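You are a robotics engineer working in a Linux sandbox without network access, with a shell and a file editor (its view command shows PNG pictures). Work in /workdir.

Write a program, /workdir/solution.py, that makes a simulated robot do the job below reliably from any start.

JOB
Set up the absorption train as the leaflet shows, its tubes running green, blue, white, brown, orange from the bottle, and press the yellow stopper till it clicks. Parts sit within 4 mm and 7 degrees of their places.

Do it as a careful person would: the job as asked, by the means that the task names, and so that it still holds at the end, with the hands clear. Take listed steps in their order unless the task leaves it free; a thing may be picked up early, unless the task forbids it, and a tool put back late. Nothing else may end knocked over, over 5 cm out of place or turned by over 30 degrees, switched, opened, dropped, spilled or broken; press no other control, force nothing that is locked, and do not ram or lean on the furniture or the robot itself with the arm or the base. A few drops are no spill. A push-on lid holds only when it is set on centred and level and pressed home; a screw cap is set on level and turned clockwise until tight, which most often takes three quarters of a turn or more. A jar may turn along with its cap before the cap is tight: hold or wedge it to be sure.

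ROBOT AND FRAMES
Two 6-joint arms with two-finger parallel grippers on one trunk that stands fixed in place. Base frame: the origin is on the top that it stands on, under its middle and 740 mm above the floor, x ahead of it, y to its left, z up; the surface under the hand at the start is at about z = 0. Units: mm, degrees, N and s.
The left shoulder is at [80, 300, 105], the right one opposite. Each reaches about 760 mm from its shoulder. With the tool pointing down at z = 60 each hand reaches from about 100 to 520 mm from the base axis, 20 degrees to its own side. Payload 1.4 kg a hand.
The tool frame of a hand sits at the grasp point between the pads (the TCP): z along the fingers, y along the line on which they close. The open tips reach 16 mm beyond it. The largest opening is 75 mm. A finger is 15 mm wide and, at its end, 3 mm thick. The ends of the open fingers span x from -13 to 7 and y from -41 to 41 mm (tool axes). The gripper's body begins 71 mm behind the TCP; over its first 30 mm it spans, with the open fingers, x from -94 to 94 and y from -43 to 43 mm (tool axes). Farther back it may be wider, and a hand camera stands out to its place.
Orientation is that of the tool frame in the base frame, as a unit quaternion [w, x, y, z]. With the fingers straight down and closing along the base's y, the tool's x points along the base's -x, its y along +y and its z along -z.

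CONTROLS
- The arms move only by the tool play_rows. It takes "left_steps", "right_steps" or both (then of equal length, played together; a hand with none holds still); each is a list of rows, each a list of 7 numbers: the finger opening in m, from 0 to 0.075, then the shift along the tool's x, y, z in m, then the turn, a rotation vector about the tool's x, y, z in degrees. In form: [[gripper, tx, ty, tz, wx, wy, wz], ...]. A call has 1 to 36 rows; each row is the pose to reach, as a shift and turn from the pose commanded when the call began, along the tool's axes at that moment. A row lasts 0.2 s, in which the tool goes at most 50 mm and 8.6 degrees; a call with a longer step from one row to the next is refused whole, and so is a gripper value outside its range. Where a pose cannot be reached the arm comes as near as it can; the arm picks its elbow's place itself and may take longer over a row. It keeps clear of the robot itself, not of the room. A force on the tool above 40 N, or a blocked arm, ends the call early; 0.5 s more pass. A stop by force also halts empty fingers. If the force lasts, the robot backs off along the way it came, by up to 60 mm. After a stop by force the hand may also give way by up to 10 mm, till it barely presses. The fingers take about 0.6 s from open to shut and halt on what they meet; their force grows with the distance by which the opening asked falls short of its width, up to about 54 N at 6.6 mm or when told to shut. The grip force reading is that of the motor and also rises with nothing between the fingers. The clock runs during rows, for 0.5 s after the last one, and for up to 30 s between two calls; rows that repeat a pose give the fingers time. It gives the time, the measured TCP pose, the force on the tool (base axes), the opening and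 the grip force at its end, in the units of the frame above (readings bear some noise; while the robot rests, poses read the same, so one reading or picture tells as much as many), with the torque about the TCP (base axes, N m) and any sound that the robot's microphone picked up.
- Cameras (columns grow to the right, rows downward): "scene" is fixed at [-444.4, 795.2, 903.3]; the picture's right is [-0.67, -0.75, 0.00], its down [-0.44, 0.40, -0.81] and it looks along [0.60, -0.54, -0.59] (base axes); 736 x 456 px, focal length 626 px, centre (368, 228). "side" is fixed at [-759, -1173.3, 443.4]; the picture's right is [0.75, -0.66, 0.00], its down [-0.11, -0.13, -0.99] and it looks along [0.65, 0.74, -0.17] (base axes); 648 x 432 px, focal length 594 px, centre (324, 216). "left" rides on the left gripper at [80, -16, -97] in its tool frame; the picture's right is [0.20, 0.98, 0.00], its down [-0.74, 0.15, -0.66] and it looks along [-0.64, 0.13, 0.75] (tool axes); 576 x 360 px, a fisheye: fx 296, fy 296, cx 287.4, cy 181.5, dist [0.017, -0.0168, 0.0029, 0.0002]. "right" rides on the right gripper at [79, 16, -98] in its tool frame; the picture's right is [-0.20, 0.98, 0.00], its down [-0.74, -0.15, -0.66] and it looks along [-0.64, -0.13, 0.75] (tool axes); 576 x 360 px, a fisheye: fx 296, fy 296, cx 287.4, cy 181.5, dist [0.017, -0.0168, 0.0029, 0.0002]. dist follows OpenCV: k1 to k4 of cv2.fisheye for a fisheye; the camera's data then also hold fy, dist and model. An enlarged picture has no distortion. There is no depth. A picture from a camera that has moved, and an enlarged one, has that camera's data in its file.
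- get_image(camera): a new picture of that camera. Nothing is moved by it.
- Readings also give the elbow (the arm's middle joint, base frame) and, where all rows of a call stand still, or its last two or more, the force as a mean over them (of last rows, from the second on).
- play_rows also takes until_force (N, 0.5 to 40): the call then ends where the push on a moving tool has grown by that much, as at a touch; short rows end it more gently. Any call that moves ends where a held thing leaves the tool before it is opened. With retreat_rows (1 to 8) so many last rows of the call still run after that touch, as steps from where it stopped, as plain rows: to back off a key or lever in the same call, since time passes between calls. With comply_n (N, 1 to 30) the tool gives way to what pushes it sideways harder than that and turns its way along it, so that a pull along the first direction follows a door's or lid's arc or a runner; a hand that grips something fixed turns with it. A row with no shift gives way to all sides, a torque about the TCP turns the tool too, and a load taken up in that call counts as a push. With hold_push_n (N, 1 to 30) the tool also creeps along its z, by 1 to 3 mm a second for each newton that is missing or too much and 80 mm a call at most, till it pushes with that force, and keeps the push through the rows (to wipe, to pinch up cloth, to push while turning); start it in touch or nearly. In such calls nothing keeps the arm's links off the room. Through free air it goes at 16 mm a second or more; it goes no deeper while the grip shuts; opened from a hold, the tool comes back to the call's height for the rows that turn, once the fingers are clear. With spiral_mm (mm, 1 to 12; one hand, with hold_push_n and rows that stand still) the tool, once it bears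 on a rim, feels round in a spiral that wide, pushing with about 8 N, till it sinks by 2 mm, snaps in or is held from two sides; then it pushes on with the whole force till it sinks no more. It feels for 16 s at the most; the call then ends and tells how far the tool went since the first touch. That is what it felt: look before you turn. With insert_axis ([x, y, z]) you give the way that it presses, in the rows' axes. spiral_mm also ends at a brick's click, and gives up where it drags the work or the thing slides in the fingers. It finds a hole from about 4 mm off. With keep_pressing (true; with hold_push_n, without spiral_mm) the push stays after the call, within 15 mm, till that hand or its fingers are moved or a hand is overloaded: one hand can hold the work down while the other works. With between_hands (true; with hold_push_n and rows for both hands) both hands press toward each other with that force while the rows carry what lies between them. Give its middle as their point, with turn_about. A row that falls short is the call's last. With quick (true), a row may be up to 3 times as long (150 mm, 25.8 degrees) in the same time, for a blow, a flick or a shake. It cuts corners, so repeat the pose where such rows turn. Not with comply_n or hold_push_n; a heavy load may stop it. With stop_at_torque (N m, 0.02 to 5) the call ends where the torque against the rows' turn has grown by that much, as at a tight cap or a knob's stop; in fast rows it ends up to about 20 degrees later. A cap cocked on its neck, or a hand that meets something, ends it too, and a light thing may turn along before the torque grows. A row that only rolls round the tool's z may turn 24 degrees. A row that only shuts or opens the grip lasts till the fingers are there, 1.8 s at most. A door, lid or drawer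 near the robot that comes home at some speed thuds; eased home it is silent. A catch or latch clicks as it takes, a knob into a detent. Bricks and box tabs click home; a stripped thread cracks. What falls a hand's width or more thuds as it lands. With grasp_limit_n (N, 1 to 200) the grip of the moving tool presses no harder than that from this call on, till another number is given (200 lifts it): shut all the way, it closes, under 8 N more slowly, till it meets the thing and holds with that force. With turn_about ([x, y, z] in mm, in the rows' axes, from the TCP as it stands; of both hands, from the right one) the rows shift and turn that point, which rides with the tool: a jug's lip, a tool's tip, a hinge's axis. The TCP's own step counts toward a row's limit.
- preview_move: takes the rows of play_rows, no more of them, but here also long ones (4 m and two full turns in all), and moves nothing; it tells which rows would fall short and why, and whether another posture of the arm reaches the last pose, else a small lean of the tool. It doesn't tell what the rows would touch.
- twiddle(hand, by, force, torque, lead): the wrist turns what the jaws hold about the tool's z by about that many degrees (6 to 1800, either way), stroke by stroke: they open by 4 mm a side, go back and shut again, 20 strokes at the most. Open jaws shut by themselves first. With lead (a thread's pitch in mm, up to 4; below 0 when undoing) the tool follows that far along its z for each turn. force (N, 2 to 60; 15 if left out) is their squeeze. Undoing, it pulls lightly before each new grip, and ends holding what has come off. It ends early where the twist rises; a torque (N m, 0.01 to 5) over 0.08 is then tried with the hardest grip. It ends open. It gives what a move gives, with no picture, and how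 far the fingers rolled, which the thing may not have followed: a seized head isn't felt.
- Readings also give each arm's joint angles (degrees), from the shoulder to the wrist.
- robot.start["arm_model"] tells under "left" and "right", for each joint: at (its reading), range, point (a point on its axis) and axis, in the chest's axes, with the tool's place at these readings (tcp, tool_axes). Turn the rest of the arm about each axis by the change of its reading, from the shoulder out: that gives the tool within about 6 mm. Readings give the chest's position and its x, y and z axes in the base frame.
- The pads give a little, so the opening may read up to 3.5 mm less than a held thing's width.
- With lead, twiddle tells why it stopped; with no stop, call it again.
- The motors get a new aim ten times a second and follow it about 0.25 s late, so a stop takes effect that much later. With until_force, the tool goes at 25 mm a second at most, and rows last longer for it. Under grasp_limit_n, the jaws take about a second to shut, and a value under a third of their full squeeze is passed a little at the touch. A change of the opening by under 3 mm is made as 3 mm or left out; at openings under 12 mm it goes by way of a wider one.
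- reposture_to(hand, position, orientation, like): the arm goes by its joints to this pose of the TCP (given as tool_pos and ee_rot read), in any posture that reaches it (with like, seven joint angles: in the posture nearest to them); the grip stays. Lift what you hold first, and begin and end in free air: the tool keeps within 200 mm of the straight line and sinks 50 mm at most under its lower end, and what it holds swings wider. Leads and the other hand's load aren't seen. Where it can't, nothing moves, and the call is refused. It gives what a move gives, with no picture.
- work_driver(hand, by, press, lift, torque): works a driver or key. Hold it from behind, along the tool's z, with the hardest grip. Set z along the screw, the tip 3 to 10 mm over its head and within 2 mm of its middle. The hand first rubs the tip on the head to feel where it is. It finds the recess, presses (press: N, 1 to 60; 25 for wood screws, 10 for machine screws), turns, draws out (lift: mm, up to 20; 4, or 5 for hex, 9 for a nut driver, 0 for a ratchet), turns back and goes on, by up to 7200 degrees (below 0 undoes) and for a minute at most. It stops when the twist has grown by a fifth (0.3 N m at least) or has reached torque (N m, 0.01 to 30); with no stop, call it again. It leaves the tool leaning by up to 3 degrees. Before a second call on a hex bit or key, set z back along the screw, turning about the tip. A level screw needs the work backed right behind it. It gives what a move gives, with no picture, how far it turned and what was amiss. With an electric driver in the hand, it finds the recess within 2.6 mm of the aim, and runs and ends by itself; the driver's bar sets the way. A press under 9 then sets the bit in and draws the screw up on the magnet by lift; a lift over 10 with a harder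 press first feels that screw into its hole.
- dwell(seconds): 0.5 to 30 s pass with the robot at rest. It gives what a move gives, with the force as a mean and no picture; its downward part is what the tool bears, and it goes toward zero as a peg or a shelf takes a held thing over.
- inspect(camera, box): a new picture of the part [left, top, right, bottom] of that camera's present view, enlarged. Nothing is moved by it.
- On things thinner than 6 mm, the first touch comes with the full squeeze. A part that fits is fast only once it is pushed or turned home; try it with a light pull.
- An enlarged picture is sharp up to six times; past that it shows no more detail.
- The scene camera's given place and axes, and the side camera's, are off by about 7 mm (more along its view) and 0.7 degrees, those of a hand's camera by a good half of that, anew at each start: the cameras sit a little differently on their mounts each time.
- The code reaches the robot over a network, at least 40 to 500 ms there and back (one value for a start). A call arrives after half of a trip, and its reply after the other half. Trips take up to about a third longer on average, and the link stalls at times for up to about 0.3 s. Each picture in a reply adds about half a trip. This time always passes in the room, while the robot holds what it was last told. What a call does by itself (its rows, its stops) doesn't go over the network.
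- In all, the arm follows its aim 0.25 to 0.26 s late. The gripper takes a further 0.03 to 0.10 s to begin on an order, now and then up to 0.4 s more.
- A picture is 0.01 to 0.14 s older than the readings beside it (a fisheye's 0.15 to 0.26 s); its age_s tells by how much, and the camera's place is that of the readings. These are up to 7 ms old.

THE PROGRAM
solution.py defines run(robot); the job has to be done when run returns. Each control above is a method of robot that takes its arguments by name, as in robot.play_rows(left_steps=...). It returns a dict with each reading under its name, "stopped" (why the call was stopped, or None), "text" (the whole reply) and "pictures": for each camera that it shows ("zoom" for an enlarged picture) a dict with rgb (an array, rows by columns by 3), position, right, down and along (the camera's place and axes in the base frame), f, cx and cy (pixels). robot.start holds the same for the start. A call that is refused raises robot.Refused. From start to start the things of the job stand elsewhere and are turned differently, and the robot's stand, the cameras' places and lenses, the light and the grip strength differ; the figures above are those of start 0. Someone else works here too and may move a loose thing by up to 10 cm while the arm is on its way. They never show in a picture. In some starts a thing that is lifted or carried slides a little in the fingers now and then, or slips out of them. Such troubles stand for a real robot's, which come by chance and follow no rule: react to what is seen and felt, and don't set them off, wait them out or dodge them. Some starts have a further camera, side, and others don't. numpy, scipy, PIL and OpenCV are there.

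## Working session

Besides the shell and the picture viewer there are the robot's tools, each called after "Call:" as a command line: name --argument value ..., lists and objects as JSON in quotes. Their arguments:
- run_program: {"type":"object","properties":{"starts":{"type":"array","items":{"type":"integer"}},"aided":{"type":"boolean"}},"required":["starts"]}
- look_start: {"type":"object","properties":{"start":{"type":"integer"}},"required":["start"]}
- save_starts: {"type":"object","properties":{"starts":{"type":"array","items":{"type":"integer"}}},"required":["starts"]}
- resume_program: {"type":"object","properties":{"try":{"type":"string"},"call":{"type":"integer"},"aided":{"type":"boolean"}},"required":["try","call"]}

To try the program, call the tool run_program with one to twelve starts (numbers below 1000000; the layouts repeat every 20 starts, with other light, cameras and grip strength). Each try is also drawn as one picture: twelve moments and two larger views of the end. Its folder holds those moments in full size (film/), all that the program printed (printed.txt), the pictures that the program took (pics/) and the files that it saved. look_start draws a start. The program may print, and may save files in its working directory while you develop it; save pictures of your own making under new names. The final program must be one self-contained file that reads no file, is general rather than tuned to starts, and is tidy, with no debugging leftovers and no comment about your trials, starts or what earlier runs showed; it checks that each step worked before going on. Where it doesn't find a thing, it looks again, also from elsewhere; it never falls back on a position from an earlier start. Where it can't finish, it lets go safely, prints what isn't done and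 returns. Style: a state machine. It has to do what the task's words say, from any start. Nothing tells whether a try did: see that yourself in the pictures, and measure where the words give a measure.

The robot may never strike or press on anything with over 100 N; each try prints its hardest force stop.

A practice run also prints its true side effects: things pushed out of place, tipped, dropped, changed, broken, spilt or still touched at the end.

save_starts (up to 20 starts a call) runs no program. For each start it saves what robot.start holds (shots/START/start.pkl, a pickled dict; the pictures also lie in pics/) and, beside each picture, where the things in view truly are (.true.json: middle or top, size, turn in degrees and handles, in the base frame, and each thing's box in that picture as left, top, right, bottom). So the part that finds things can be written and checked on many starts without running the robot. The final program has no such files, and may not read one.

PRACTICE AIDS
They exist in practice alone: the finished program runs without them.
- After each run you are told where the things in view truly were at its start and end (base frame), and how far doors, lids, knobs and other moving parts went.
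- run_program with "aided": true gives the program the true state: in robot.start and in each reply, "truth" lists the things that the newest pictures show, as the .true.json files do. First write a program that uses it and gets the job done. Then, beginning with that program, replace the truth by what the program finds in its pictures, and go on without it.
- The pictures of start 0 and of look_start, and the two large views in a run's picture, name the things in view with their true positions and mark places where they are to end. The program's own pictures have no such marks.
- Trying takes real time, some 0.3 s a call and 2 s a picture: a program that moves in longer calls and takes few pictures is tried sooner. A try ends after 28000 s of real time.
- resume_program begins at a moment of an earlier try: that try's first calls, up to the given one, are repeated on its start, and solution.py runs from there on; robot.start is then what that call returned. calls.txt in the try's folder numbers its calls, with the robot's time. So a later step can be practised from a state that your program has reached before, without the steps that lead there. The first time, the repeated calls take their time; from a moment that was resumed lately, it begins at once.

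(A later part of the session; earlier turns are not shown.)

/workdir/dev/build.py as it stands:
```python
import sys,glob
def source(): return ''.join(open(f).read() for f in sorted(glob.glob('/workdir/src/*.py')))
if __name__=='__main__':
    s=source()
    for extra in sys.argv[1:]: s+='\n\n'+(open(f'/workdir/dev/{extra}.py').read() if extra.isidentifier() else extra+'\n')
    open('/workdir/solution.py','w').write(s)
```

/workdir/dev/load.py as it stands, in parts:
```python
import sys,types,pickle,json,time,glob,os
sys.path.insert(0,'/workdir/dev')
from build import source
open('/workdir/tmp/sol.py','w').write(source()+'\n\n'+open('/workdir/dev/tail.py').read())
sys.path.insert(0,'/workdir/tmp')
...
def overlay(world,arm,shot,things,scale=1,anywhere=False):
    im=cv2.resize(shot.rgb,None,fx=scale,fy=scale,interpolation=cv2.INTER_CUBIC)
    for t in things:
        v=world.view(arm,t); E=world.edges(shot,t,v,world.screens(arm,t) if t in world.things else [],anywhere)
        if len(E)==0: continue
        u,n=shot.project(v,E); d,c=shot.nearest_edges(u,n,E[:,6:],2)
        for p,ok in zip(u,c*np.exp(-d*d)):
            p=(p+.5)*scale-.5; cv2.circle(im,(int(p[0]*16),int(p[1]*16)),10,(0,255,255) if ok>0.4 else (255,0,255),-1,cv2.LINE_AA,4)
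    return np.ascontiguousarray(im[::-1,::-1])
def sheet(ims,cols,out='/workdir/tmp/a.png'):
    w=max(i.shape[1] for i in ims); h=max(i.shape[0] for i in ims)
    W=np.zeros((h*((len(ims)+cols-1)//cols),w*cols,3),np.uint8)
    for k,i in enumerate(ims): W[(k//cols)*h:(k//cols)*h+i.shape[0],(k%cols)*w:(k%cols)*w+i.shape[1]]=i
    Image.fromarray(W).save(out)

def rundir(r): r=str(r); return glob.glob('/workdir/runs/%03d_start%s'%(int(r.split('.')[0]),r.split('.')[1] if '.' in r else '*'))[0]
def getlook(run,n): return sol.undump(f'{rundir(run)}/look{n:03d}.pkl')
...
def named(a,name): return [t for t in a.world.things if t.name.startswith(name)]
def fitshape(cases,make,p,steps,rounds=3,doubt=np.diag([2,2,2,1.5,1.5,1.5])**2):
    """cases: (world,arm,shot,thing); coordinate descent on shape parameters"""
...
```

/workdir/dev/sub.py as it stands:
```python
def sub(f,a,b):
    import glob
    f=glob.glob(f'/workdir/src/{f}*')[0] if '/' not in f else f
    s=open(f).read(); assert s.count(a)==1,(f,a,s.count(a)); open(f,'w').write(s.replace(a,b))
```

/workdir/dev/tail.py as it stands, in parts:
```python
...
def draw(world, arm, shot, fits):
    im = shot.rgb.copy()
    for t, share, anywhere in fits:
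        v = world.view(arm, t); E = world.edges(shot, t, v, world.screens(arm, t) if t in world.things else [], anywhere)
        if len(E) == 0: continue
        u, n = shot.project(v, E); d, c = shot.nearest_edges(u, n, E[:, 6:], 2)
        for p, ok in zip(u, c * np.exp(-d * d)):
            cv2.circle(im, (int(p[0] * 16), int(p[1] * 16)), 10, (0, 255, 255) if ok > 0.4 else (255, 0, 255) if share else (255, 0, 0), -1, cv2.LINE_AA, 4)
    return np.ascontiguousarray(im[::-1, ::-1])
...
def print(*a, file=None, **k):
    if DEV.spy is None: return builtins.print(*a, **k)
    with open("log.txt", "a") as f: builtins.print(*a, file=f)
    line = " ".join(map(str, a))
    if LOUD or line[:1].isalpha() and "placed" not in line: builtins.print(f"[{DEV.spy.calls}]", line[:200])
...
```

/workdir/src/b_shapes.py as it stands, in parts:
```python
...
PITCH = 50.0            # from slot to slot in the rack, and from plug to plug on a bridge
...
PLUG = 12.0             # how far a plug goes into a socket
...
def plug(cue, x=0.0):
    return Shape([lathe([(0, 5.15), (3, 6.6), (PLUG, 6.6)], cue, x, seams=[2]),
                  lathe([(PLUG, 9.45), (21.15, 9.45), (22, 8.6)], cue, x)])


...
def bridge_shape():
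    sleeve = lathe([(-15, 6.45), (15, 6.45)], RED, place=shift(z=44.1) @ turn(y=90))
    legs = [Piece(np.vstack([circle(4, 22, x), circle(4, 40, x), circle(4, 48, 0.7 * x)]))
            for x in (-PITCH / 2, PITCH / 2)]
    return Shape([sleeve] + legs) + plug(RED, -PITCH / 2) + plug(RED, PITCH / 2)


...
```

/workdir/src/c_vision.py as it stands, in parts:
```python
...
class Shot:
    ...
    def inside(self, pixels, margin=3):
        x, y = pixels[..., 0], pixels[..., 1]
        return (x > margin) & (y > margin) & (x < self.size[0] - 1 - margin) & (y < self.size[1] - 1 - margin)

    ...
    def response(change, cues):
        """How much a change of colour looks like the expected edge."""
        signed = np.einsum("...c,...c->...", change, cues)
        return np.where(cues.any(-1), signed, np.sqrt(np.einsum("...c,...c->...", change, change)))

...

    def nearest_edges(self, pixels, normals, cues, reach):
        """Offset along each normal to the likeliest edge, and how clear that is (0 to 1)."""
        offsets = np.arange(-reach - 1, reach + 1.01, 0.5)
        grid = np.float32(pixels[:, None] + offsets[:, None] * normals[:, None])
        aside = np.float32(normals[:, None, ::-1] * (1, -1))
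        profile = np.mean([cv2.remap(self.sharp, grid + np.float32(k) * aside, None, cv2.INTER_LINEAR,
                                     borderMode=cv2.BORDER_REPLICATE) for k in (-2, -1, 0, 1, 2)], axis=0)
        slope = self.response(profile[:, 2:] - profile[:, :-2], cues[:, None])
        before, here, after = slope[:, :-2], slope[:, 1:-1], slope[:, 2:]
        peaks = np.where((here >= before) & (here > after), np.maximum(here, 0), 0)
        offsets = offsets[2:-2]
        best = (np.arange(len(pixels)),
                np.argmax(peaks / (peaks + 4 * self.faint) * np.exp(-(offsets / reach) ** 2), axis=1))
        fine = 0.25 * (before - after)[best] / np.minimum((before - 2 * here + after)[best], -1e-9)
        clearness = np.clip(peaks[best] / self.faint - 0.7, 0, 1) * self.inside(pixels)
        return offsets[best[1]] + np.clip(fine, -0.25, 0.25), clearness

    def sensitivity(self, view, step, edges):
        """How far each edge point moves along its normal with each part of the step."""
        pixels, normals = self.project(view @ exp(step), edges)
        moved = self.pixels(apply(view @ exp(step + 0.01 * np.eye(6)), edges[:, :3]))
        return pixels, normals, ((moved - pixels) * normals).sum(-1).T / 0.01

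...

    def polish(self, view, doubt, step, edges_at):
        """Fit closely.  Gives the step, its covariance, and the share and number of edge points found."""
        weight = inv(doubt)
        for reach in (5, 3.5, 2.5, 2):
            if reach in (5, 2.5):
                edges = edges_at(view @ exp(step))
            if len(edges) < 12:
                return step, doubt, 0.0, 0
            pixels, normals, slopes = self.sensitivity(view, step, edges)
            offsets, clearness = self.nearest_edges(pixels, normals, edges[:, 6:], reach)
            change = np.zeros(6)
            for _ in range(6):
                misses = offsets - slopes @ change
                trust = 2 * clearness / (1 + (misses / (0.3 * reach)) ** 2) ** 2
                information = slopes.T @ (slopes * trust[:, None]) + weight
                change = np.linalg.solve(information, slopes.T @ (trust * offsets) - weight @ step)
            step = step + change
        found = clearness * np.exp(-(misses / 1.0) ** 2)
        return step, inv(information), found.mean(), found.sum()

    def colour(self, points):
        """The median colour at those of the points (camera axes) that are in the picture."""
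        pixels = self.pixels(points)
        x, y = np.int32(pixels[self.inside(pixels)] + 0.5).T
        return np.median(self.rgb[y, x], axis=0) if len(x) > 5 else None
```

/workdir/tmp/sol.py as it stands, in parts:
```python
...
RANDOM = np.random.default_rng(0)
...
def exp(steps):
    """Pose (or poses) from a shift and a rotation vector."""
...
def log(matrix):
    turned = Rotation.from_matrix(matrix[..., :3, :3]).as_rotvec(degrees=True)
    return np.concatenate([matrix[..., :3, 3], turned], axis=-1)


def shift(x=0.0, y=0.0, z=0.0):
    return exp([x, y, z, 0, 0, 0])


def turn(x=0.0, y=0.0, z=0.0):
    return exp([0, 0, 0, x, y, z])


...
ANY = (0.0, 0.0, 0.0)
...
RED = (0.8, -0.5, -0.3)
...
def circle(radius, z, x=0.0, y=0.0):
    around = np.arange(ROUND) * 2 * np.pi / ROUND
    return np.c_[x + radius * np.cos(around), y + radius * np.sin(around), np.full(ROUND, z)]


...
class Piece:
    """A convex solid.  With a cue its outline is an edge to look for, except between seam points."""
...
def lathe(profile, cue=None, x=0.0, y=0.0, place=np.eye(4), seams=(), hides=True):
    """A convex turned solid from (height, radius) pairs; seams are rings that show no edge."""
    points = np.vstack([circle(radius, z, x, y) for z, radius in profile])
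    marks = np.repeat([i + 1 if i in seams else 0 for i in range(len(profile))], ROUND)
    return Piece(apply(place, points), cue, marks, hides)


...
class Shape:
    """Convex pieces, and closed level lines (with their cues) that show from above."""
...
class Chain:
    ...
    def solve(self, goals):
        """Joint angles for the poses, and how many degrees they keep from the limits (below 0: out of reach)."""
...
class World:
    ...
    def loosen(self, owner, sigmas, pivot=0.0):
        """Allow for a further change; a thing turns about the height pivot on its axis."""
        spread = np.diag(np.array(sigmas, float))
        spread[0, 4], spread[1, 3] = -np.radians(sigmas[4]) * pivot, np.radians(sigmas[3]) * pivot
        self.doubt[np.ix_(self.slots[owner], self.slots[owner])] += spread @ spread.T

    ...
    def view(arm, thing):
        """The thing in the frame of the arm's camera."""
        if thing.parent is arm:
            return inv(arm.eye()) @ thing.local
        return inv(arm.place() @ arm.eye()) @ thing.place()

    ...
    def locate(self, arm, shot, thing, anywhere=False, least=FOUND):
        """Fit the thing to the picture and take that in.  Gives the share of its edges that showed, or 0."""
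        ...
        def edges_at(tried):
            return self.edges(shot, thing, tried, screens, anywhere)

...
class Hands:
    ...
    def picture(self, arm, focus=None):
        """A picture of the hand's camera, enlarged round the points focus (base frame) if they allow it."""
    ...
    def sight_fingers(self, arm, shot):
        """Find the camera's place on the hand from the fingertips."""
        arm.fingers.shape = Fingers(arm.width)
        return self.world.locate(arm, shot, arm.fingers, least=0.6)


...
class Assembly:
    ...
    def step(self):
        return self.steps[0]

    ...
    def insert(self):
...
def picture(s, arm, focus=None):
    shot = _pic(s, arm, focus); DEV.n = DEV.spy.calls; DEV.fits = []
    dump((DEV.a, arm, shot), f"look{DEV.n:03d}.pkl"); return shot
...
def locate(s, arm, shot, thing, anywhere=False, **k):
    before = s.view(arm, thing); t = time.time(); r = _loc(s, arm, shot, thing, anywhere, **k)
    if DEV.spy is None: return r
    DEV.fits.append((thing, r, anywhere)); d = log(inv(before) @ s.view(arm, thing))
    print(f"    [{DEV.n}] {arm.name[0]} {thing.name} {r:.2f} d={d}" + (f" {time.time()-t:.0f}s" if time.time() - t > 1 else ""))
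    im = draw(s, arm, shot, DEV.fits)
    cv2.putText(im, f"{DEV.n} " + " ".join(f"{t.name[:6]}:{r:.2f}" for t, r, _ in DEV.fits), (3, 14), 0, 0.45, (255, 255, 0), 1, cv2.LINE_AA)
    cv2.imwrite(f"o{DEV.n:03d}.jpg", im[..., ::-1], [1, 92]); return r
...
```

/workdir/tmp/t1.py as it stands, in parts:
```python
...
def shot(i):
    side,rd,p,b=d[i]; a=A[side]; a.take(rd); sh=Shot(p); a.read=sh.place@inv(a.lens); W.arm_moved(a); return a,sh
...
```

```bash
cd /workdir && cat > tmp/v1.py <<'E'
import sys; sys.path.insert(0,'dev')
from load import *
ims=[]
for n in (163,169):
    a,arm,sh=getlook('21.3',n); t=a.step.part; w=a.world
    ims.append(np.ascontiguousarray(cv2.resize(sh.rgb,None,fx=1.4,fy=1.4,interpolation=cv2.INTER_CUBIC)[::-1,::-1]))
    if n==169:
        ims.append(overlay(w,arm,sh,[t],1.4)); w.locate(arm,sh,t); ims.append(overlay(w,arm,sh,[t],1.4))
sheet(ims,2)
E
python3 tmp/v1.py
```

```text
(no output)
```

View /workdir/tmp/a.png

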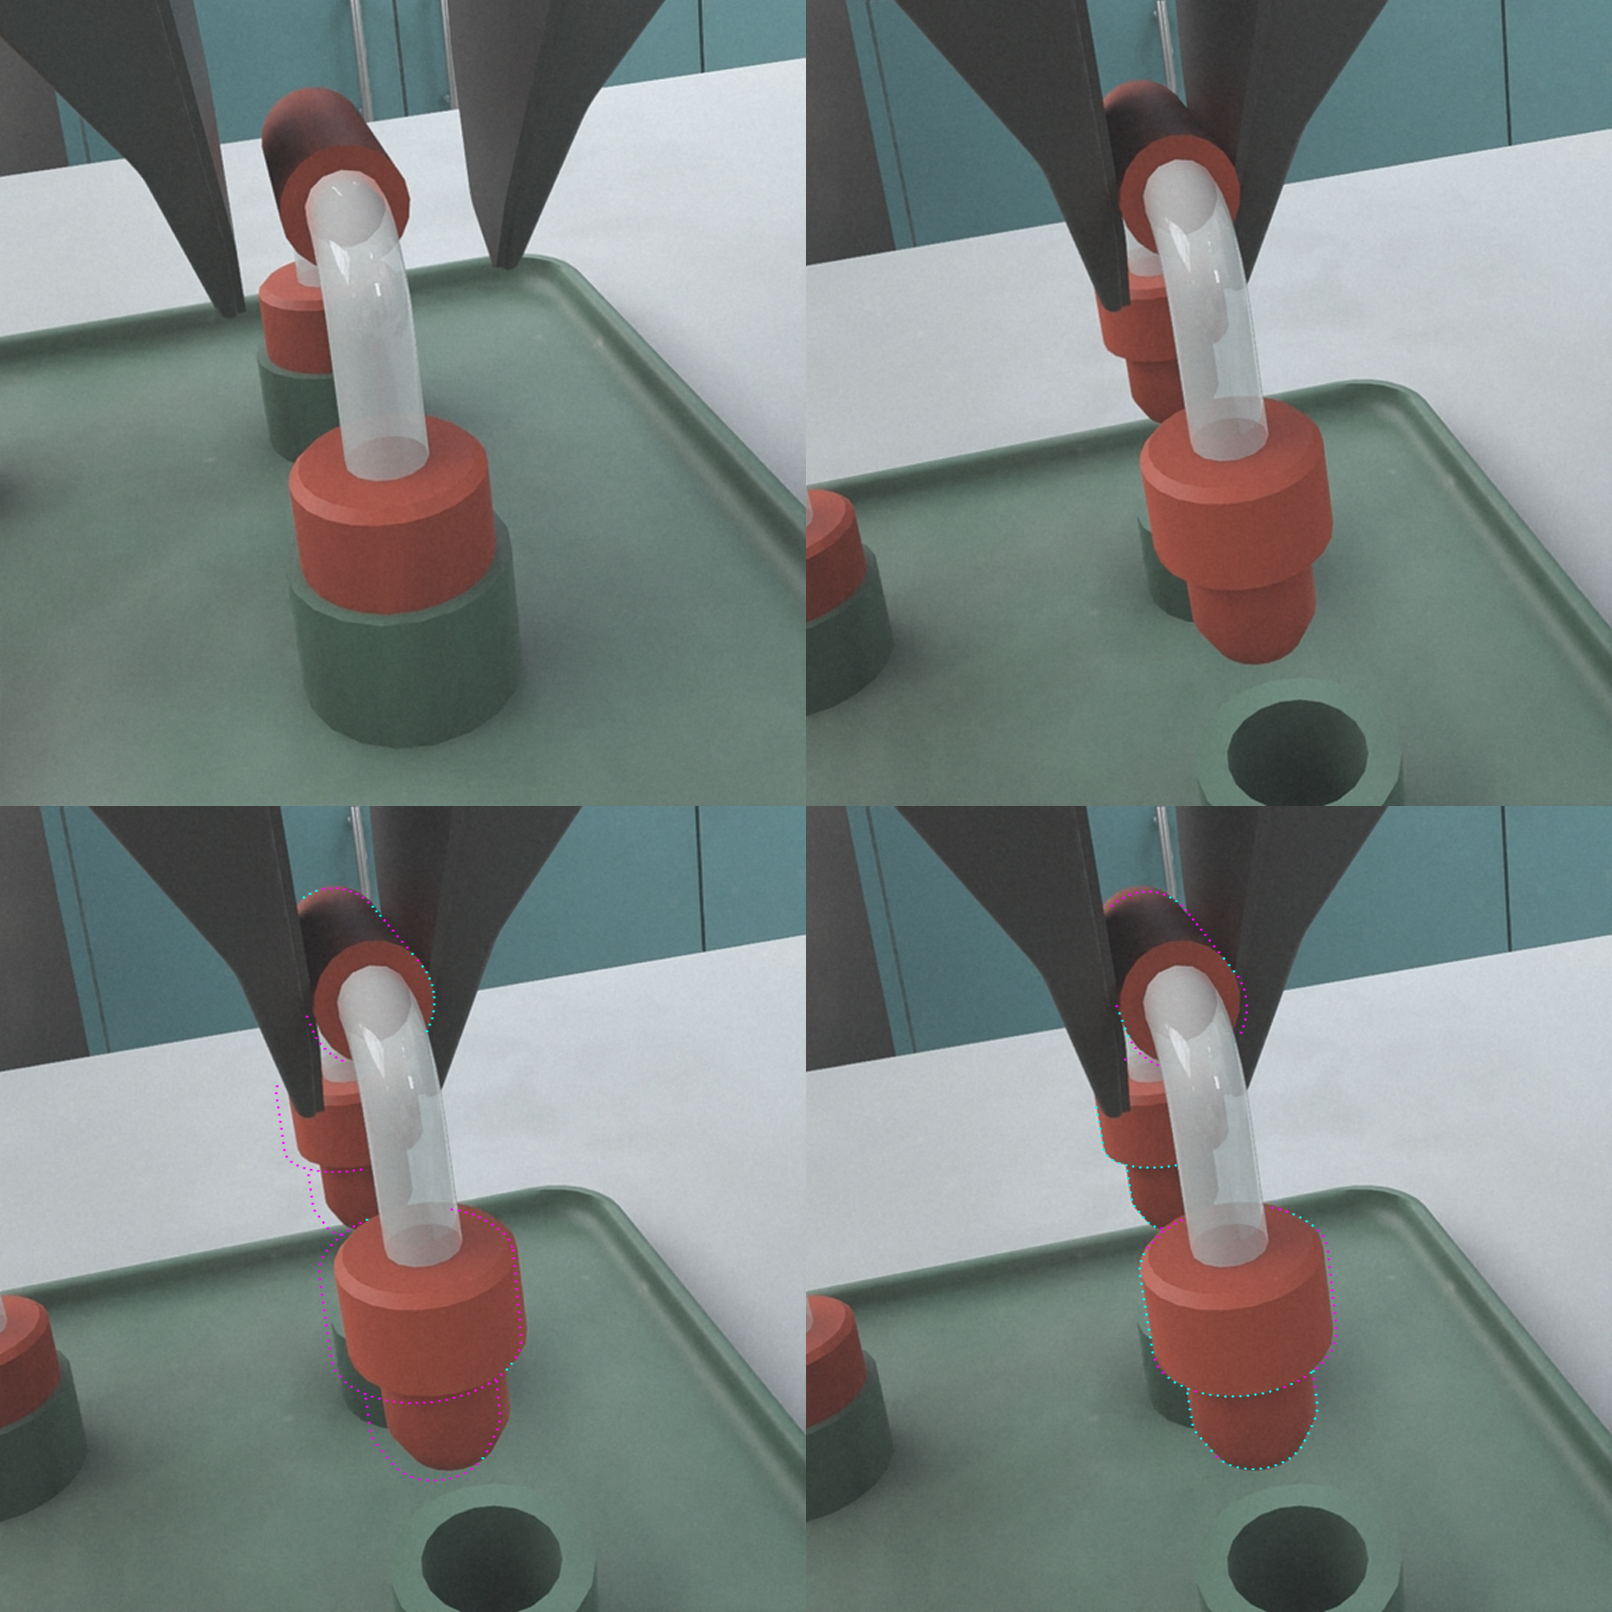

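```bash
cd /workdir && grep -h "bridge 0\.[0-9]" runs/01[34]_start0/printed.txt runs/01[34]_start0/log.txt 2>/dev/null | head -60; ls runs/014_start0/ | tr '\n' ' '; cat tmp/f4.py
```

```text
    [175] r bridge 0.88 d=[-1.5 -0.1  1.4 -0.5  1.3 -0.8]
    [178] r bridge 0.84 d=[-0.1  2.   0.1  0.   0.1 -0.2]
    [184] r bridge 0.52 d=[ 2.7 -0.7 -1.  -0.5 -2.1  0.2]
    [186] r bridge 0.53 d=[ 0.3 -0.  -0.1  0.1 -0.1  0. ]
    [188] r bridge 0.46 d=[ 0.1 -0.1 -0.   0.1 -0.   0.1]
    [175] r bridge 0.87 d=[-1.6 -0.   1.4 -0.5  1.3 -0.8]
    [178] r bridge 0.86 d=[ 0.2  1.6  0.1  0.1  0.  -0.1]
    [182] r bridge 0.77 d=[ 1.2 -0.1 -0.4  0.9 -0.3  0.1]
    [184] r bridge 0.60 d=[ 0.3 -0.2 -0.1  0.1 -0.1  0.2]
    [186] r bridge 0.63 d=[ 0.2  0.1 -0.1  0.2 -0.1  0. ]
    [194] r bridge 0.46 d=[ 0.1 -0.3  0.3 -0.3  0.   0. ]
    [198] r bridge 0.92 d=[-0.  -0.7  0.  -0.1  0.3 -0.4]
    [200] r bridge 0.90 d=[-0.   0.1 -0.5  0.   0.8 -0.1]
    [202] r bridge 0.88 d=[ 0.2  0.6 -0.   0.  -0.  -0.1]
    [206] r bridge 0.76 d=[ 1.6 -1.4  0.2 -1.  -0.7 -0.1]
    [208] r bridge 0.49 d=[ 0.4 -0.2 -0.2  0.1 -0.1  0.1]
    [210] r bridge 0.53 d=[ 0.  -0.1 -0.   0.2  0.  -0. ]
    [215] r bridge 0.47 d=[ 0.3 -0.1  0.1 -0.3 -0.1 -0. ]
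    [219] r bridge 0.85 d=[-0.5 -0.6  0.1 -0.2  0.3 -1. ]
    [221] r bridge 0.91 d=[-0.1  0.1 -0.4 -0.  -0.  -0.1]
    [223] r bridge 0.80 d=[-1.   0.1 -0.   0.1 -0.2  0.1]
    [226] r bridge 0.54 d=[-3.7  0.8 -1.1  0.7  1.   0.1]
    [228] r bridge 0.78 d=[ 0.7 -0.1  0.5  0.4 -0.3 -0. ]
    [230] r bridge 0.77 d=[ 0.1 -0.   0.   0.   0.   0. ]
    [238] r bridge 0.45 d=[-0.3 -0.1  0.1 -0.4  0.2 -0.6]
    [242] r bridge 0.92 d=[ 0.1 -0.1 -0.1 -0.   0.1  0.1]
    [244] r bridge 0.89 d=[-0.2 -0.  -0.1 -0.   0.1 -0. ]
    [246] r bridge 0.85 d=[-0.6  0.5  1.1  0.1 -0.   0. ]
    [249] r bridge 0.74 d=[-1.2 -0.1 -0.4 -0.2  0.3 -0. ]
    [251] r bridge 0.63 d=[-0.3  0.1 -0.2 -0.   0.1  0.1]
    [253] r bridge 0.67 d=[-0.1  0.  -0.1 -0.   0.  -0. ]
    [261] r bridge 0.56 d=[ 0.4 -0.   0.2  0.3 -0.3 -0.6]
    [265] r bridge 0.85 d=[-0.2  0.4  0.2 -0.6  0.3  0.3]
    [267] r bridge 0.89 d=[ 0.2 -0.1 -0.7 -0.1 -0.6 -0. ]
    [270] r bridge 0.85 d=[ 0.1  0.2 -0.2  0.2 -0.  -0. ]
    [276] r bridge 0.73 d=[-3.5 -0.4  0.1 -1.7  0.7  0. ]
    [278] r bridge 0.65 d=[-0.2  0.   0.   0.   0.   0.1]
    [280] r bridge 0.64 d=[-0. -0.  0. -0. -0. -0.]
    [284] r bridge 0.57 d=[-0.8  0.1 -0.  -0.1  0.6 -0. ]
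    [288] r bridge 0.86 d=[-0.2  0.2 -0.1  0.1  0.1  0.2]
calls.txt film film.png look175.pkl look178.pkl look182.pkl look184.pkl look186.pkl look194.pkl look198.pkl look200.pkl look202.pkl look206.pkl look208.pkl look210.pkl look215.pkl look219.pkl look221.pkl look223.pkl look226.pkl look228.pkl look230.pkl look238.pkl look242.pkl look244.pkl look246.pkl look249.pkl look251.pkl look253.pkl look261.pkl look265.pkl look267.pkl look270.pkl look276.pkl look278.pkl look280.pkl look284.pkl look288.pkl look290.pkl look293.pkl look297.pkl look299.pkl look301.pkl look307.pkl look311.pkl look313.pkl look316.pkl look320.pkl look322.pkl moves.pkl o175.jpg o178.jpg o182.jpg o184.jpg o186.jpg o194.jpg o198.jpg o200.jpg o202.jpg o206.jpg o208.jpg o210.jpg o215.jpg o219.jpg o221.jpg o223.jpg o226.jpg o228.jpg o230.jpg o238.jpg o242.jpg o244.jpg o246.jpg o249.jpg o251.jpg o253.jpg o261.jpg o265.jpg o267.jpg o270.jpg o276.jpg o278.jpg o280.jpg o284.jpg o288.jpg o290.jpg o293.jpg o297.jpg o299.jpg o301.jpg o307.jpg o311.jpg o313.jpg o316.jpg o320.jpg o322.jpg pics printed.txt solution.py state173.pkl state175.pkl state180.pkl state182.pkl state184.pkl state194.pkl state197.pkl state198.pkl state200.pkl state204.pkl state206.pkl state208.pkl state215.pkl state218.pkl state219.pkl state221.pkl state224.pkl state226.pkl state228.pkl state238.pkl state241.pkl state242.pkl state244.pkl state247.pkl state249.pkl state251.pkl state261.pkl state264.pkl state265.pkl state267.pkl state274.pkl state276.pkl state278.pkl state284.pkl state287.pkl state288.pkl state290.pkl state295.pkl state297.pkl state299.pkl state307.pkl state310.pkl state311.pkl state313.pkl state318.pkl state320.pkl state322.pkl import sys; sys.path.insert(0,'dev'); sys.path.insert(0,'tmp')
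from f2 import *
def cur(r,n):
    a,arm,sh=getlook(r,n); t=a.step.part; a.world.loosen(t,[2,1,1,1,1,1],44); a.world.locate(arm,sh,t); return [(a.world,arm,sh,t)]
cases=sum([cur(13,n) for n in(184,186,188,175,178)],[])+old(31,'bridge')[3:]+old(37,'bridge')[3:]
def make(r0,z1,r1,r2,z2,rc,z3,ch,sr,sl,sz,sch):
    S=Shape([lathe([(-sl,sr-sch),(sch-sl,sr),(sl-sch,sr),(sl,sr-sch)],RED,place=shift(z=sz)@turn(y=90))]+[Piece(np.vstack([circle(4,z3,x),circle(4,40,x),circle(4,48,0.7*x)])) for x in(-25,25)])
    for x in(-25,25): S=S+Shape([lathe([(0,r0),(z1,r1),(z2,r2)],RED,x,seams=[2]),lathe([(z2,rc),(z3-ch,rc),(z3,rc-ch)],RED,x)])
    return S
ims=fitshape(cases,make,dict(r0=5.2,z1=3,r1=7,r2=7,z2=12,rc=9.5,z3=22,ch=1,sr=6.5,sl=15,sz=44,sch=0.1),dict(r0=.3,z1=.5,r1=.2,r2=.2,z2=.3,z3=.3,ch=.25,sr=.15,sl=.5,sz=.3,rc=.1),5,np.diag([3,2,2,2,2,2])**2)
sheet([ims[0],ims[2],ims[-1]],3)
```

```bash
cd /workdir && cat > tmp/b2.py <<'E'
import sys; sys.path.insert(0,'dev')
from load import *
def cur(r,n):
    a,arm,sh=getlook(r,n); t=a.step.part; a.world.loosen(t,[2,1,1,1,1,1],44); a.world.locate(arm,sh,t,least=0.1); return [(a.world,arm,sh,t)]
def make(r0,z1,r1,r2,z2,rc,z3,ch,sr,sl,sz,px,lr,lz):
    S=Shape([lathe([(-sl,sr),(sl,sr)],RED,place=shift(z=sz)@turn(y=90))]+[Piece(np.vstack([circle(4,36,x),circle(4,40,x),circle(4,48,0.7*x)])) for x in(-px,px)]
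       +[lathe([(z3,lr),(lz,lr)],ANY,x,seams=[0,1]) for x in (-px,px)])
    for x in(-px,px): S=S+Shape([lathe([(0,r0),(z1,r1),(z2,r2)],RED,x,seams=[2]),lathe([(z2,rc),(z3-ch,rc),(z3,rc-ch)],RED,x)])
    return S
P=dict(r0=5.15,z1=3,r1=6.6,r2=6.6,z2=12,rc=9.45,z3=22,ch=.85,sr=6.45,sl=15,sz=44.1,px=25,lr=4,lz=34)
if __name__=='__main__':
    cases=sum([cur(14,n) for n in(182,206,226,249,276)],[])+cur('21.3',169)
    ims=fitshape(cases,make,P,dict(r0=.2,z1=.4,r1=.15,r2=.15,z2=.3,z3=.3,ch=.2,sr=.15,sl=.5,sz=.3,rc=.1,lr=.1),5,np.diag([3,2,2,2,2,2])**2)
    sheet(ims,3)
E
time python3 tmp/b2.py
```

```text
0.755 {'r0': 5.35, 'z1': 2.6, 'r1': 6.75, 'r2': 6.6, 'z2': 11.7, 'rc': 9.45, 'z3': 21.7, 'ch': 0.65, 'sr': 6.45, 'sl': 14.5, 'sz': 44.4, 'px': 25, 'lr': 4, 'lz': 34}
0.763 {'r0': 5.47, 'z1': 2.84, 'r1': 6.75, 'r2': 6.6, 'z2': 11.7, 'rc': 9.45, 'z3': 21.7, 'ch': 0.65, 'sr': 6.54, 'sl': 14.5, 'sz': 44.4, 'px': 25, 'lr': 4, 'lz': 34}
0.778 {'r0': 5.54, 'z1': 2.84, 'r1': 6.75, 'r2': 6.65, 'z2': 11.7, 'rc': 9.45, 'z3': 21.81, 'ch': 0.72, 'sr': 6.49, 'sl': 14.86, 'sz': 44.4, 'px': 25, 'lr': 4, 'lz': 34}
0.78 {'r0': 5.54, 'z1': 2.84, 'r1': 6.72, 'r2': 6.75, 'z2': 11.7, 'rc': 9.45, 'z3': 21.81, 'ch': 0.72, 'sr': 6.46, 'sl': 14.86, 'sz': 44.4, 'px': 25, 'lr': 4, 'lz': 34}
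0.785 {'r0': 5.51, 'z1': 2.68, 'r1': 6.68, 'r2': 6.69, 'z2': 11.74, 'rc': 9.45, 'z3': 21.89, 'ch': 0.75, 'sr': 6.44, 'sl': 14.99, 'sz': 44.44, 'px': 25, 'lr': 4, 'lz': 34}
real	0m31.115s
user	0m30.829s
sys	0m0.150s
```

View /workdir/tmp/a.png

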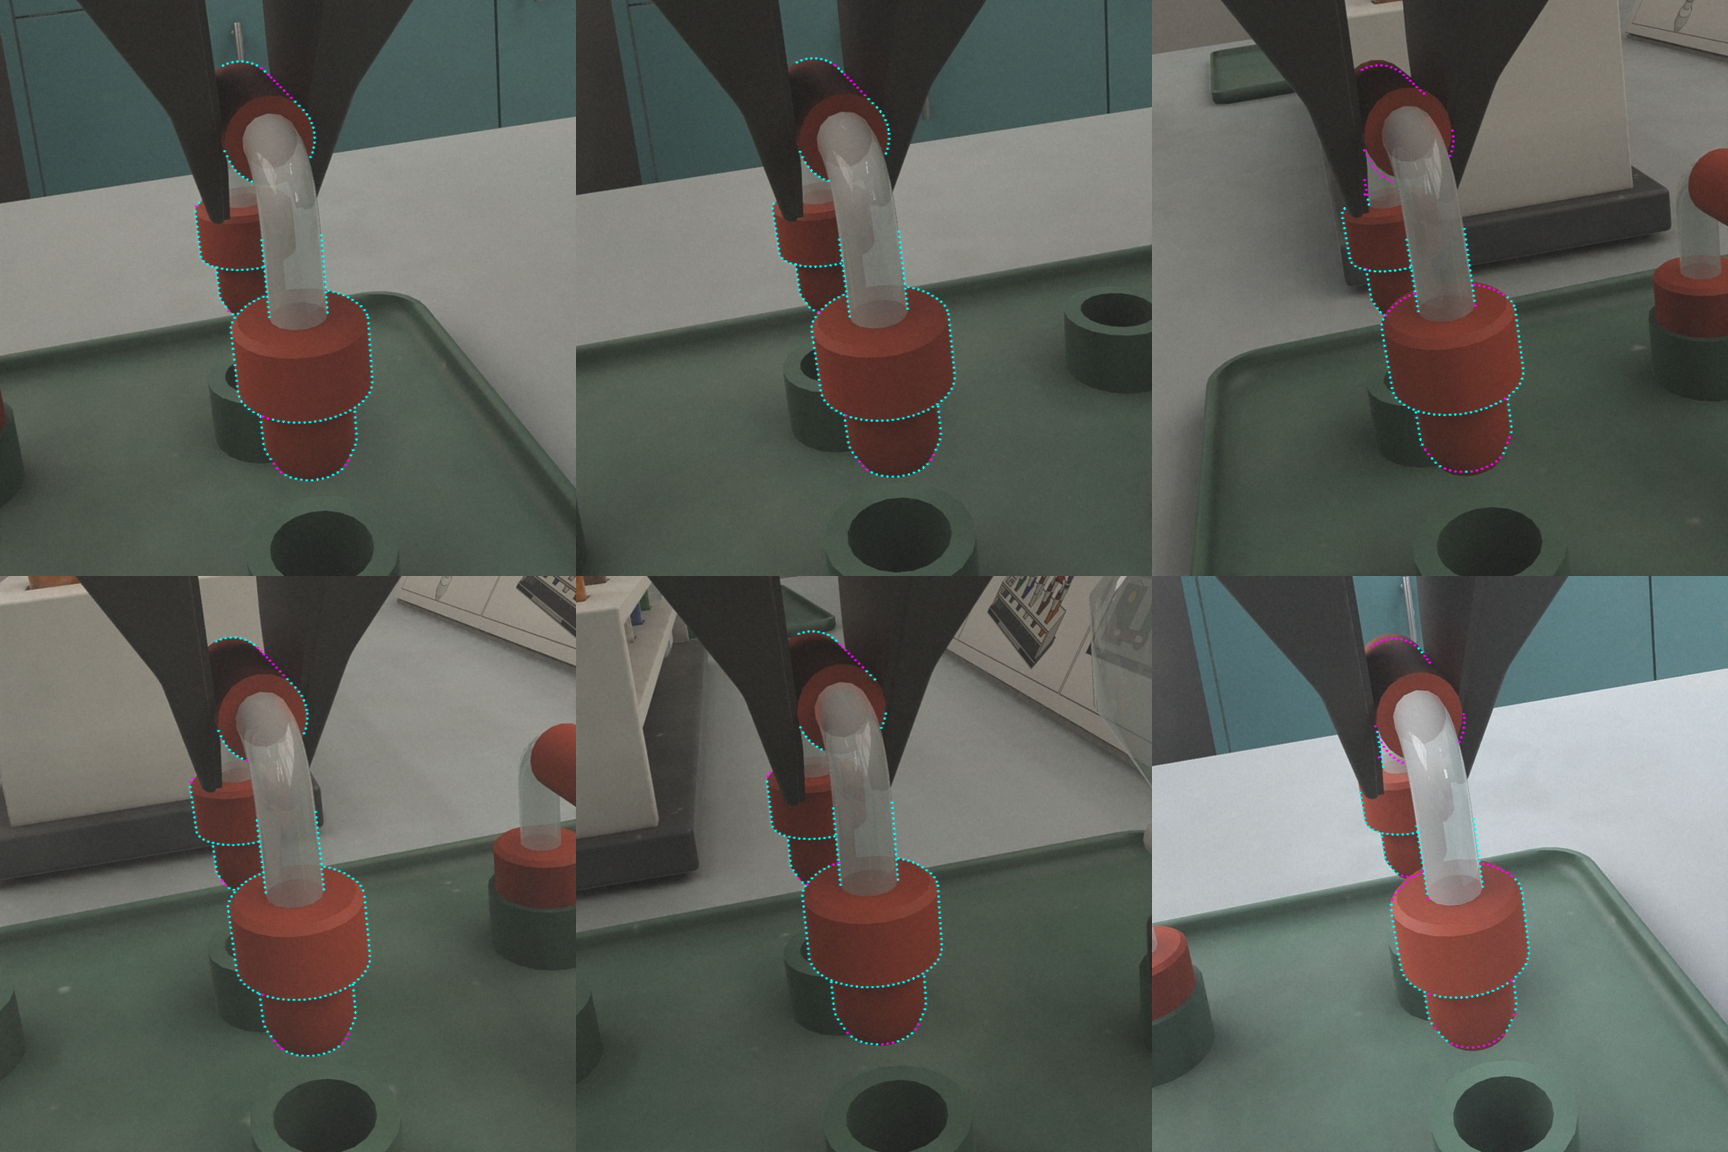

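```bash
cd /workdir && cat > dev/replay.py <<'E'
"""replay the fits of saved looks with the present code"""
import sys,re; sys.path.insert(0,'/workdir/dev')
from load import *
def entries(run):
    d=rundir(run); f=d+'/log.txt' if os.path.exists(d+'/log.txt') else d+'/printed.txt'; out={}
    for l in open(f):
        m=re.match(r'\s+\[(\d+)\] (\w) ([a-z ]+) (\d\.\d\d) d=',l)
        if m: out.setdefault(int(m[1]),[]).append((m[3],float(m[4])))
    return out
def replay(run,pick=lambda n,fits:True,show=None):
    rows=[]
    for n,fits in entries(run).items():
        if not pick(n,fits): continue
        a,arm,sh=getlook(run,n)
        if not a.steps: continue
        line=[]; ts=[]
        for name,old in fits:
            if name=='fingers': t0=time.time(); new=a.hands.sight_fingers(arm,sh); d=np.zeros(6)
            else:
                t=a.step.part if a.step.part.name==name else named(a,name)[0]
                v=a.world.view(arm,t); t0=time.time(); new=a.world.locate(arm,sh,t); d=log(inv(v)@a.world.view(arm,t)); ts.append(t)
            rows.append((name,old,new,time.time()-t0,n,d))
        if show is not None: show.append(overlay(a.world,arm,sh,ts))
    return rows
def summary(rows):
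    for name in sorted({r[0].split()[-1] for r in rows}):
        R=np.array([r[1:4] for r in rows if r[0].split()[-1]==name])
        print(f'{name:8s} n={len(R):3d} old {R[:,0].mean():.3f} new {R[:,1].mean():.3f} better {np.sum(R[:,1]>R[:,0]+.05)} worse {np.sum(R[:,1]<R[:,0]-.05)} min {R[:,1].min():.2f} t {R[:,2].mean():.2f}')
E
cat > tmp/e1.py <<'E'
import sys; sys.path.insert(0,'dev')
from sub import sub
s=open('src/c_vision.py').read()
i=s.index('    def nearest_edges'); j=s.index('    def sensitivity')
s=s[:i]+'''    def edges_near(self, pixels, normals, cues, reach):
        """Offsets along each normal to the few strongest edges, and how clear these are (0 to 1)."""
        offsets = np.arange(-reach - 1, reach + 1.01, 0.5)
        grid = np.float32(pixels[:, None] + offsets[:, None] * normals[:, None])
        aside = np.float32(normals[:, None, ::-1] * (1, -1))
        profile = np.mean([cv2.remap(self.sharp, grid + np.float32(k) * aside, None, cv2.INTER_LINEAR,
                                     borderMode=cv2.BORDER_REPLICATE) for k in (-2, -1, 0, 1, 2)], axis=0)
        slope = self.response(profile[:, 2:] - profile[:, :-2], cues[:, None])
        before, here, after = slope[:, :-2], slope[:, 1:-1], slope[:, 2:]
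        peaks = np.where((here >= before) & (here > after), np.maximum(here, 0), 0)
        fine = np.clip(0.25 * (before - after) / np.minimum(before - 2 * here + after, -1e-9), -0.25, 0.25)
        best = np.arange(len(pixels))[:, None], np.argsort(-peaks)[:, :1 + int(reach / 4)]
        clearness = np.clip(peaks[best] / self.faint - 0.7, 0, 1) * self.inside(pixels)[:, None]
        return (offsets[2:-2] + fine)[best], clearness

'''+s[j:]
i=s.index('    def polish'); j=s.index('    def colour')
s=s[:i]+'''    def agree(self, view, weight, step, edges, reach, starts):
        """Robust fits to the edges within reach (px), from several starts round the step.  Gives the best."""
        pixels, normals, slopes = self.sensitivity(view, step, edges)
        offsets, clearness = self.edges_near(pixels, normals, edges[:, 6:], reach)
        spread = np.linalg.cholesky(inv(weight + slopes.T @ slopes / len(edges) / (0.17 * reach) ** 2))
        changes = RANDOM.normal(size=(starts, 6)) @ spread.T * (np.arange(starts) > 0)[:, None]
        for width in np.geomspace(0.3 * reach, 0.7, 8):
            misses = offsets - (changes @ slopes.T)[..., None]
            trusts = clearness / (1 + (misses / width) ** 2) ** 2
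            trusts *= 2 * (trusts == trusts.max(-1, keepdims=True))
            information = slopes.T * trusts.sum(-1)[:, None] @ slopes + weight
            pulls = (trusts * offsets).sum(-1) @ slopes - weight @ step
            changes = np.linalg.solve(information, pulls[..., None])[..., 0]
        steps, found = step + changes, (clearness * np.exp(-misses ** 2)).max(-1)
        best = np.argmax(found.sum(1) - 0.5 * ((steps @ weight) * steps).sum(1))
        return steps[best], inv(information[best]), found[best].mean(), found[best].sum()

    def polish(self, view, doubt, step, edges_at):
        """Fit closely.  Gives the step, its covariance, and the share and number of edge points found."""
        for reach, starts in ((self.focal ** 0.7 / 9, 40), (4, 8), (2.5, 1)):
            edges = edges_at(view @ exp(step))
            if len(edges) < 12:
                return step, doubt, 0.0, 0
            step, *quality = self.agree(view, inv(doubt), step, edges, reach, starts)
        return step, *quality

'''+s[j:]
open('src/c_vision.py','w').write(s)
s=open('src/b_shapes.py').read()
sub('b_','''lathe([(0, 5.15), (3, 6.6), (PLUG, 6.6)], cue, x, seams=[2])''','''lathe([(0, 5.45), (3, 6.65), (PLUG, 6.65)], cue, x, seams=[2])''')
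sub('b_','''    return Shape([sleeve] + legs) + plug''','''    legs += [lathe([(22, 4), (34, 4)], ANY, x, seams=[0, 1]) for x in (-PITCH / 2, PITCH / 2)]
    return Shape([sleeve] + legs) + plug''')
sub('b_','''circle(4, 22, x), circle(4, 40, x)''','''circle(4, 34, x), circle(4, 40, x)''')
for f in ('dev/load.py','dev/tail.py'):
    s=open(f).read()
    s=s.replace("d,c=shot.nearest_edges(u,n,E[:,6:],2)","d,c=[x[:,0] for x in shot.edges_near(u,n,E[:,6:],2)]").replace("d, c = shot.nearest_edges(u, n, E[:, 6:], 2)","d, c = [x[:, 0] for x in shot.edges_near(u, n, E[:, 6:], 2)]")
    open(f,'w').write(s)
E
python3 tmp/e1.py; cat > tmp/r1.py <<'E'
import sys; sys.path.insert(0,'dev')
from replay import *
rows=replay(14)+replay('21.3')
summary(rows)
for r in rows:
    if r[0]=='bridge' or r[2]<r[1]-.05: print(r[4],r[0],r[1],round(r[2],2),r[5])
E
time python3 tmp/r1.py
```

```text
bottle   n= 13 old 0.728 new 0.714 better 0 worse 1 min 0.00 t 0.15
bridge   n= 40 old 0.726 new 0.723 better 6 worse 1 min 0.00 t 0.15
fingers  n= 14 old 0.801 new 0.805 better 0 worse 0 min 0.00 t 0.03
funnel   n=  4 old 0.602 new 0.614 better 1 worse 0 min 0.58 t 0.12
rack     n= 52 old 0.876 new 0.876 better 0 worse 0 min 0.00 t 0.11
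stand    n=  6 old 0.862 new 0.852 better 0 worse 0 min 0.82 t 0.13
tray     n=  8 old 0.795 new 0.814 better 2 worse 0 min 0.72 t 0.18
tube     n= 86 old 0.771 new 0.750 better 7 worse 17 min 0.58 t 0.13
175 bridge 0.87 0.87 [-1.69 -0.02  1.5  -0.52  1.37 -0.82]
178 bridge 0.86 0.87 [ 0.1   1.58  0.12  0.05  0.04 -0.18]
182 bridge 0.77 0.74 [ 1.22 -0.16 -0.43  0.77 -0.35  0.09]
184 green tube 0.82 0.76 [-0.11  0.05 -0.47 -0.37  0.05  0.12]
184 bridge 0.6 0.58 [ 0.88 -0.38 -0.39 -0.38 -0.32  0.08]
186 green tube 0.8 0.74 [ 0.16  0.14 -0.12 -0.17  0.04 -0.  ]
186 bridge 0.63 0.69 [ 0.92 -0.12 -0.41 -0.47 -0.32 -0.01]
194 bridge 0.46 0.0 [-0. -0.  0.  0.  0. -0.]
198 bridge 0.92 0.91 [-0.05 -0.74  0.04 -0.14  0.31 -0.44]
200 bridge 0.9 0.89 [ 0.22  0.08 -0.16 -0.04  0.15 -0.08]
202 bridge 0.88 0.9 [ 0.18  0.58 -0.   -0.03 -0.03 -0.11]
206 bridge 0.76 0.74 [ 2.17 -1.52  0.3  -1.22 -1.33 -0.05]
208 white tube 0.75 0.7 [-0.05  0.28 -0.22  0.59 -0.03  0.15]
208 bridge 0.49 0.55 [ 1.15 -0.28 -0.51 -0.37 -0.45  0.03]
210 bridge 0.53 0.52 [ 0.82 -0.02 -0.42 -0.01 -0.21 -0.34]
215 bridge 0.47 0.6 [ 1.72 -0.12 -0.11 -0.47 -1.23 -0.16]
219 bridge 0.85 0.84 [-0.52 -0.64  0.09 -0.22  0.35 -0.98]
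221 bridge 0.91 0.9 [-0.03  0.13 -0.39 -0.03 -0.08 -0.12]
223 bridge 0.8 0.85 [-1.46  0.12 -0.11  0.13 -0.11  0.12]
226 bridge 0.54 0.64 [-6.35  1.22 -2.25  1.6   1.63  0.18]
228 bridge 0.78 0.79 [ 0.52  0.01  0.43  0.75 -0.26 -0.06]
230 green tube 0.79 0.73 [ 0.29  0.06  0.11 -0.17  0.02  0.07]
230 bridge 0.77 0.75 [-0.12  0.09 -0.05  0.36  0.1   0.  ]
238 bridge 0.45 0.47 [-1.14  0.21 -0.05  0.32  0.87 -0.31]
242 bridge 0.92 0.92 [ 0.05 -0.14 -0.09 -0.01  0.06  0.13]
244 bridge 0.89 0.87 [-0.2  -0.01 -0.1  -0.03  0.07 -0.05]
246 bridge 0.85 0.87 [-0.47  0.52  1.15  0.1  -0.05  0.  ]
249 bridge 0.74 0.72 [-1.88 -0.   -0.35  0.2   1.02  0.02]
251 bridge 0.63 0.63 [-0.87  0.19 -0.01  0.36  0.79  0.07]
253 white tube 0.78 0.73 [-0.11 -0.08 -0.1  -0.05  0.07 -0.02]
253 bridge 0.67 0.65 [-0.46  0.09  0.02  0.32  0.41 -0.02]
261 white tube 0.74 0.69 [ 0.16  0.05  0.08 -0.15 -0.08 -0.01]
261 bridge 0.56 0.52 [-1.35  0.36  0.08  0.51  0.25  0.04]
265 bridge 0.85 0.83 [-0.15  0.4   0.19 -0.55  0.27  0.32]
267 bridge 0.89 0.88 [-0.16 -0.08 -0.2  -0.05  0.23 -0.03]
270 bridge 0.85 0.85 [-0.04  0.24 -0.22  0.18  0.01 -0.02]
276 bridge 0.73 0.71 [-4.4  -0.23  0.17 -1.26  1.56  0.06]
278 brown tube 0.72 0.65 [-0.61  0.22 -0.52  0.09  0.2   0.05]
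278 bridge 0.65 0.65 [-0.75  0.12  0.07  0.47  0.61  0.19]
280 brown tube 0.72 0.67 [-0.12  0.06 -0.16  0.05  0.08  0.  ]
280 bridge 0.64 0.65 [-0.58  0.13  0.06  0.45  0.54  0.01]
284 brown tube 0.67 0.61 [-0.48  0.3  -0.34  0.18  0.16  0.04]
284 bridge 0.57 0.64 [-1.47  0.26 -0.17  0.45  1.06 -0.04]
288 brown tube 0.75 0.66 [-0.36  0.04 -0.12  0.27  0.08 -0.02]
288 bridge 0.86 0.84 [-0.23  0.16 -0.05  0.07  0.1   0.19]
51 bottle 0.82 0.76 [-0.22 -0.39  0.62 -0.07  0.    0.15]
53 green tube 0.85 0.8 [-0.48  0.61 -1.23  0.55  0.06 -0.25]
77 blue tube 0.89 0.82 [-0.88 -0.46 -0.31  0.03  0.02  0.11]
117 brown tube 0.85 0.79 [-0.04  0.59 -0.63  0.38 -0.33 -0.23]
122 brown tube 0.84 0.74 [-0.17 -0.5   0.37 -0.24  0.01 -0.43]
136 brown tube 0.88 0.82 [ 0.98 -0.38  0.31  0.16 -1.26 -0.  ]
160 bridge 0.87 0.87 [-1.77 -0.03  1.73 -0.61  1.48 -0.78]
163 bridge 0.89 0.89 [-1.36  2.55  0.14  0.12  0.06 -0.06]
169 bridge 0.53 0.61 [ 5.31 -2.38 -2.39 -1.76 -1.54 -0.12]
171 green tube 0.79 0.72 [-0.27 -0.23 -0.37 -0.15  0.1   0.05]
171 bridge 0.64 0.66 [ 0.16 -0.09  0.04 -0.57 -0.02  0.1 ]
173 green tube 0.82 0.76 [ 0.17  0.02 -0.08 -0.05 -0.01 -0.  ]
173 bridge 0.56 0.57 [ 0.75 -0.12 -0.41 -0.37 -0.39 -0.12]
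real	0m34.042s
user	0m33.807s
sys	0m0.613s
```

```bash
cd /workdir && cat > tmp/v1.py <<'E'
import sys; sys.path.insert(0,'dev')
from load import *
for r,n in [(14,178),(14,182),(14,206),(14,223),(14,226),(14,228),(14,249),(14,276),('21.3',163),('21.3',169),('21.3',171)]:
    a,arm,sh=getlook(r,n); print(r,n,sh.rgb.shape,{k:v for k,v in sh.picture.items() if k not in('rgb','position','right','down','along')}, log(inv(arm.lens)@inv(arm.read)@sh.place))
E
python3 tmp/v1.py; grep -n inspect runs/021_start3/calls.txt | tail -5
```

```text
14 178 (576, 576, 3) {'f': 864.1, 'cx': 325.7, 'cy': 459.4, 'age_s': 0.218} [ 0.11 -1.36 -1.34 -0.14 -0.07 -0.1 ]
14 182 (576, 576, 3) {'f': 861.8, 'cx': 320.1, 'cy': 447.0, 'age_s': 0.236} [ 0.58 -0.77 -1.82  0.03 -0.01 -0.03]
14 206 (576, 576, 3) {'f': 867.0, 'cx': 322.1, 'cy': 449.5, 'age_s': 0.229} [-0.11 -1.22 -1.88 -0.05  0.01 -0.13]
14 223 (576, 576, 3) {'f': 864.7, 'cx': 335.9, 'cy': 453.2, 'age_s': 0.245} [-0.56 -0.93 -1.38 -0.14 -0.26 -0.07]
14 226 (576, 576, 3) {'f': 877.0, 'cx': 332.9, 'cy': 454.7, 'age_s': 0.234} [-0.3  -0.62 -0.53  0.04 -0.03 -0.1 ]
14 228 (576, 576, 3) {'f': 581.0, 'cx': 324.5, 'cy': 444.0, 'age_s': 0.228} [-0.34 -0.39 -0.64 -0.11 -0.   -0.06]
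14 249 (576, 576, 3) {'f': 871.1, 'cx': 327.5, 'cy': 455.3, 'age_s': 0.242} [-0.8  -0.81 -0.63  0.02 -0.02 -0.06]
14 276 (576, 576, 3) {'f': 875.3, 'cx': 320.4, 'cy': 442.1, 'age_s': 0.237} [-1.06 -0.62 -1.   -0.06  0.   -0.11]
21.3 163 (576, 576, 3) {'f': 811.4, 'cx': 304.3, 'cy': 479.7, 'age_s': 0.208} [ 0.46  0.05  1.04 -0.11 -0.31 -0.28]
21.3 169 (576, 576, 3) {'f': 807.8, 'cx': 305.9, 'cy': 474.4, 'age_s': 0.218} [ 0.68 -0.04 -0.16  0.06 -0.01 -0.07]
21.3 171 (576, 576, 3) {'f': 596.0, 'cx': 309.8, 'cy': 451.8, 'age_s': 0.226} [ 1.14 -0.35 -2.11  0.12 -0.03  0.  ]
160:160 266.9 s inspect
163:163 270.1 s inspect
169:169 276.8 s inspect
171:171 283.9 s inspect
173:173 285.8 s inspect
```

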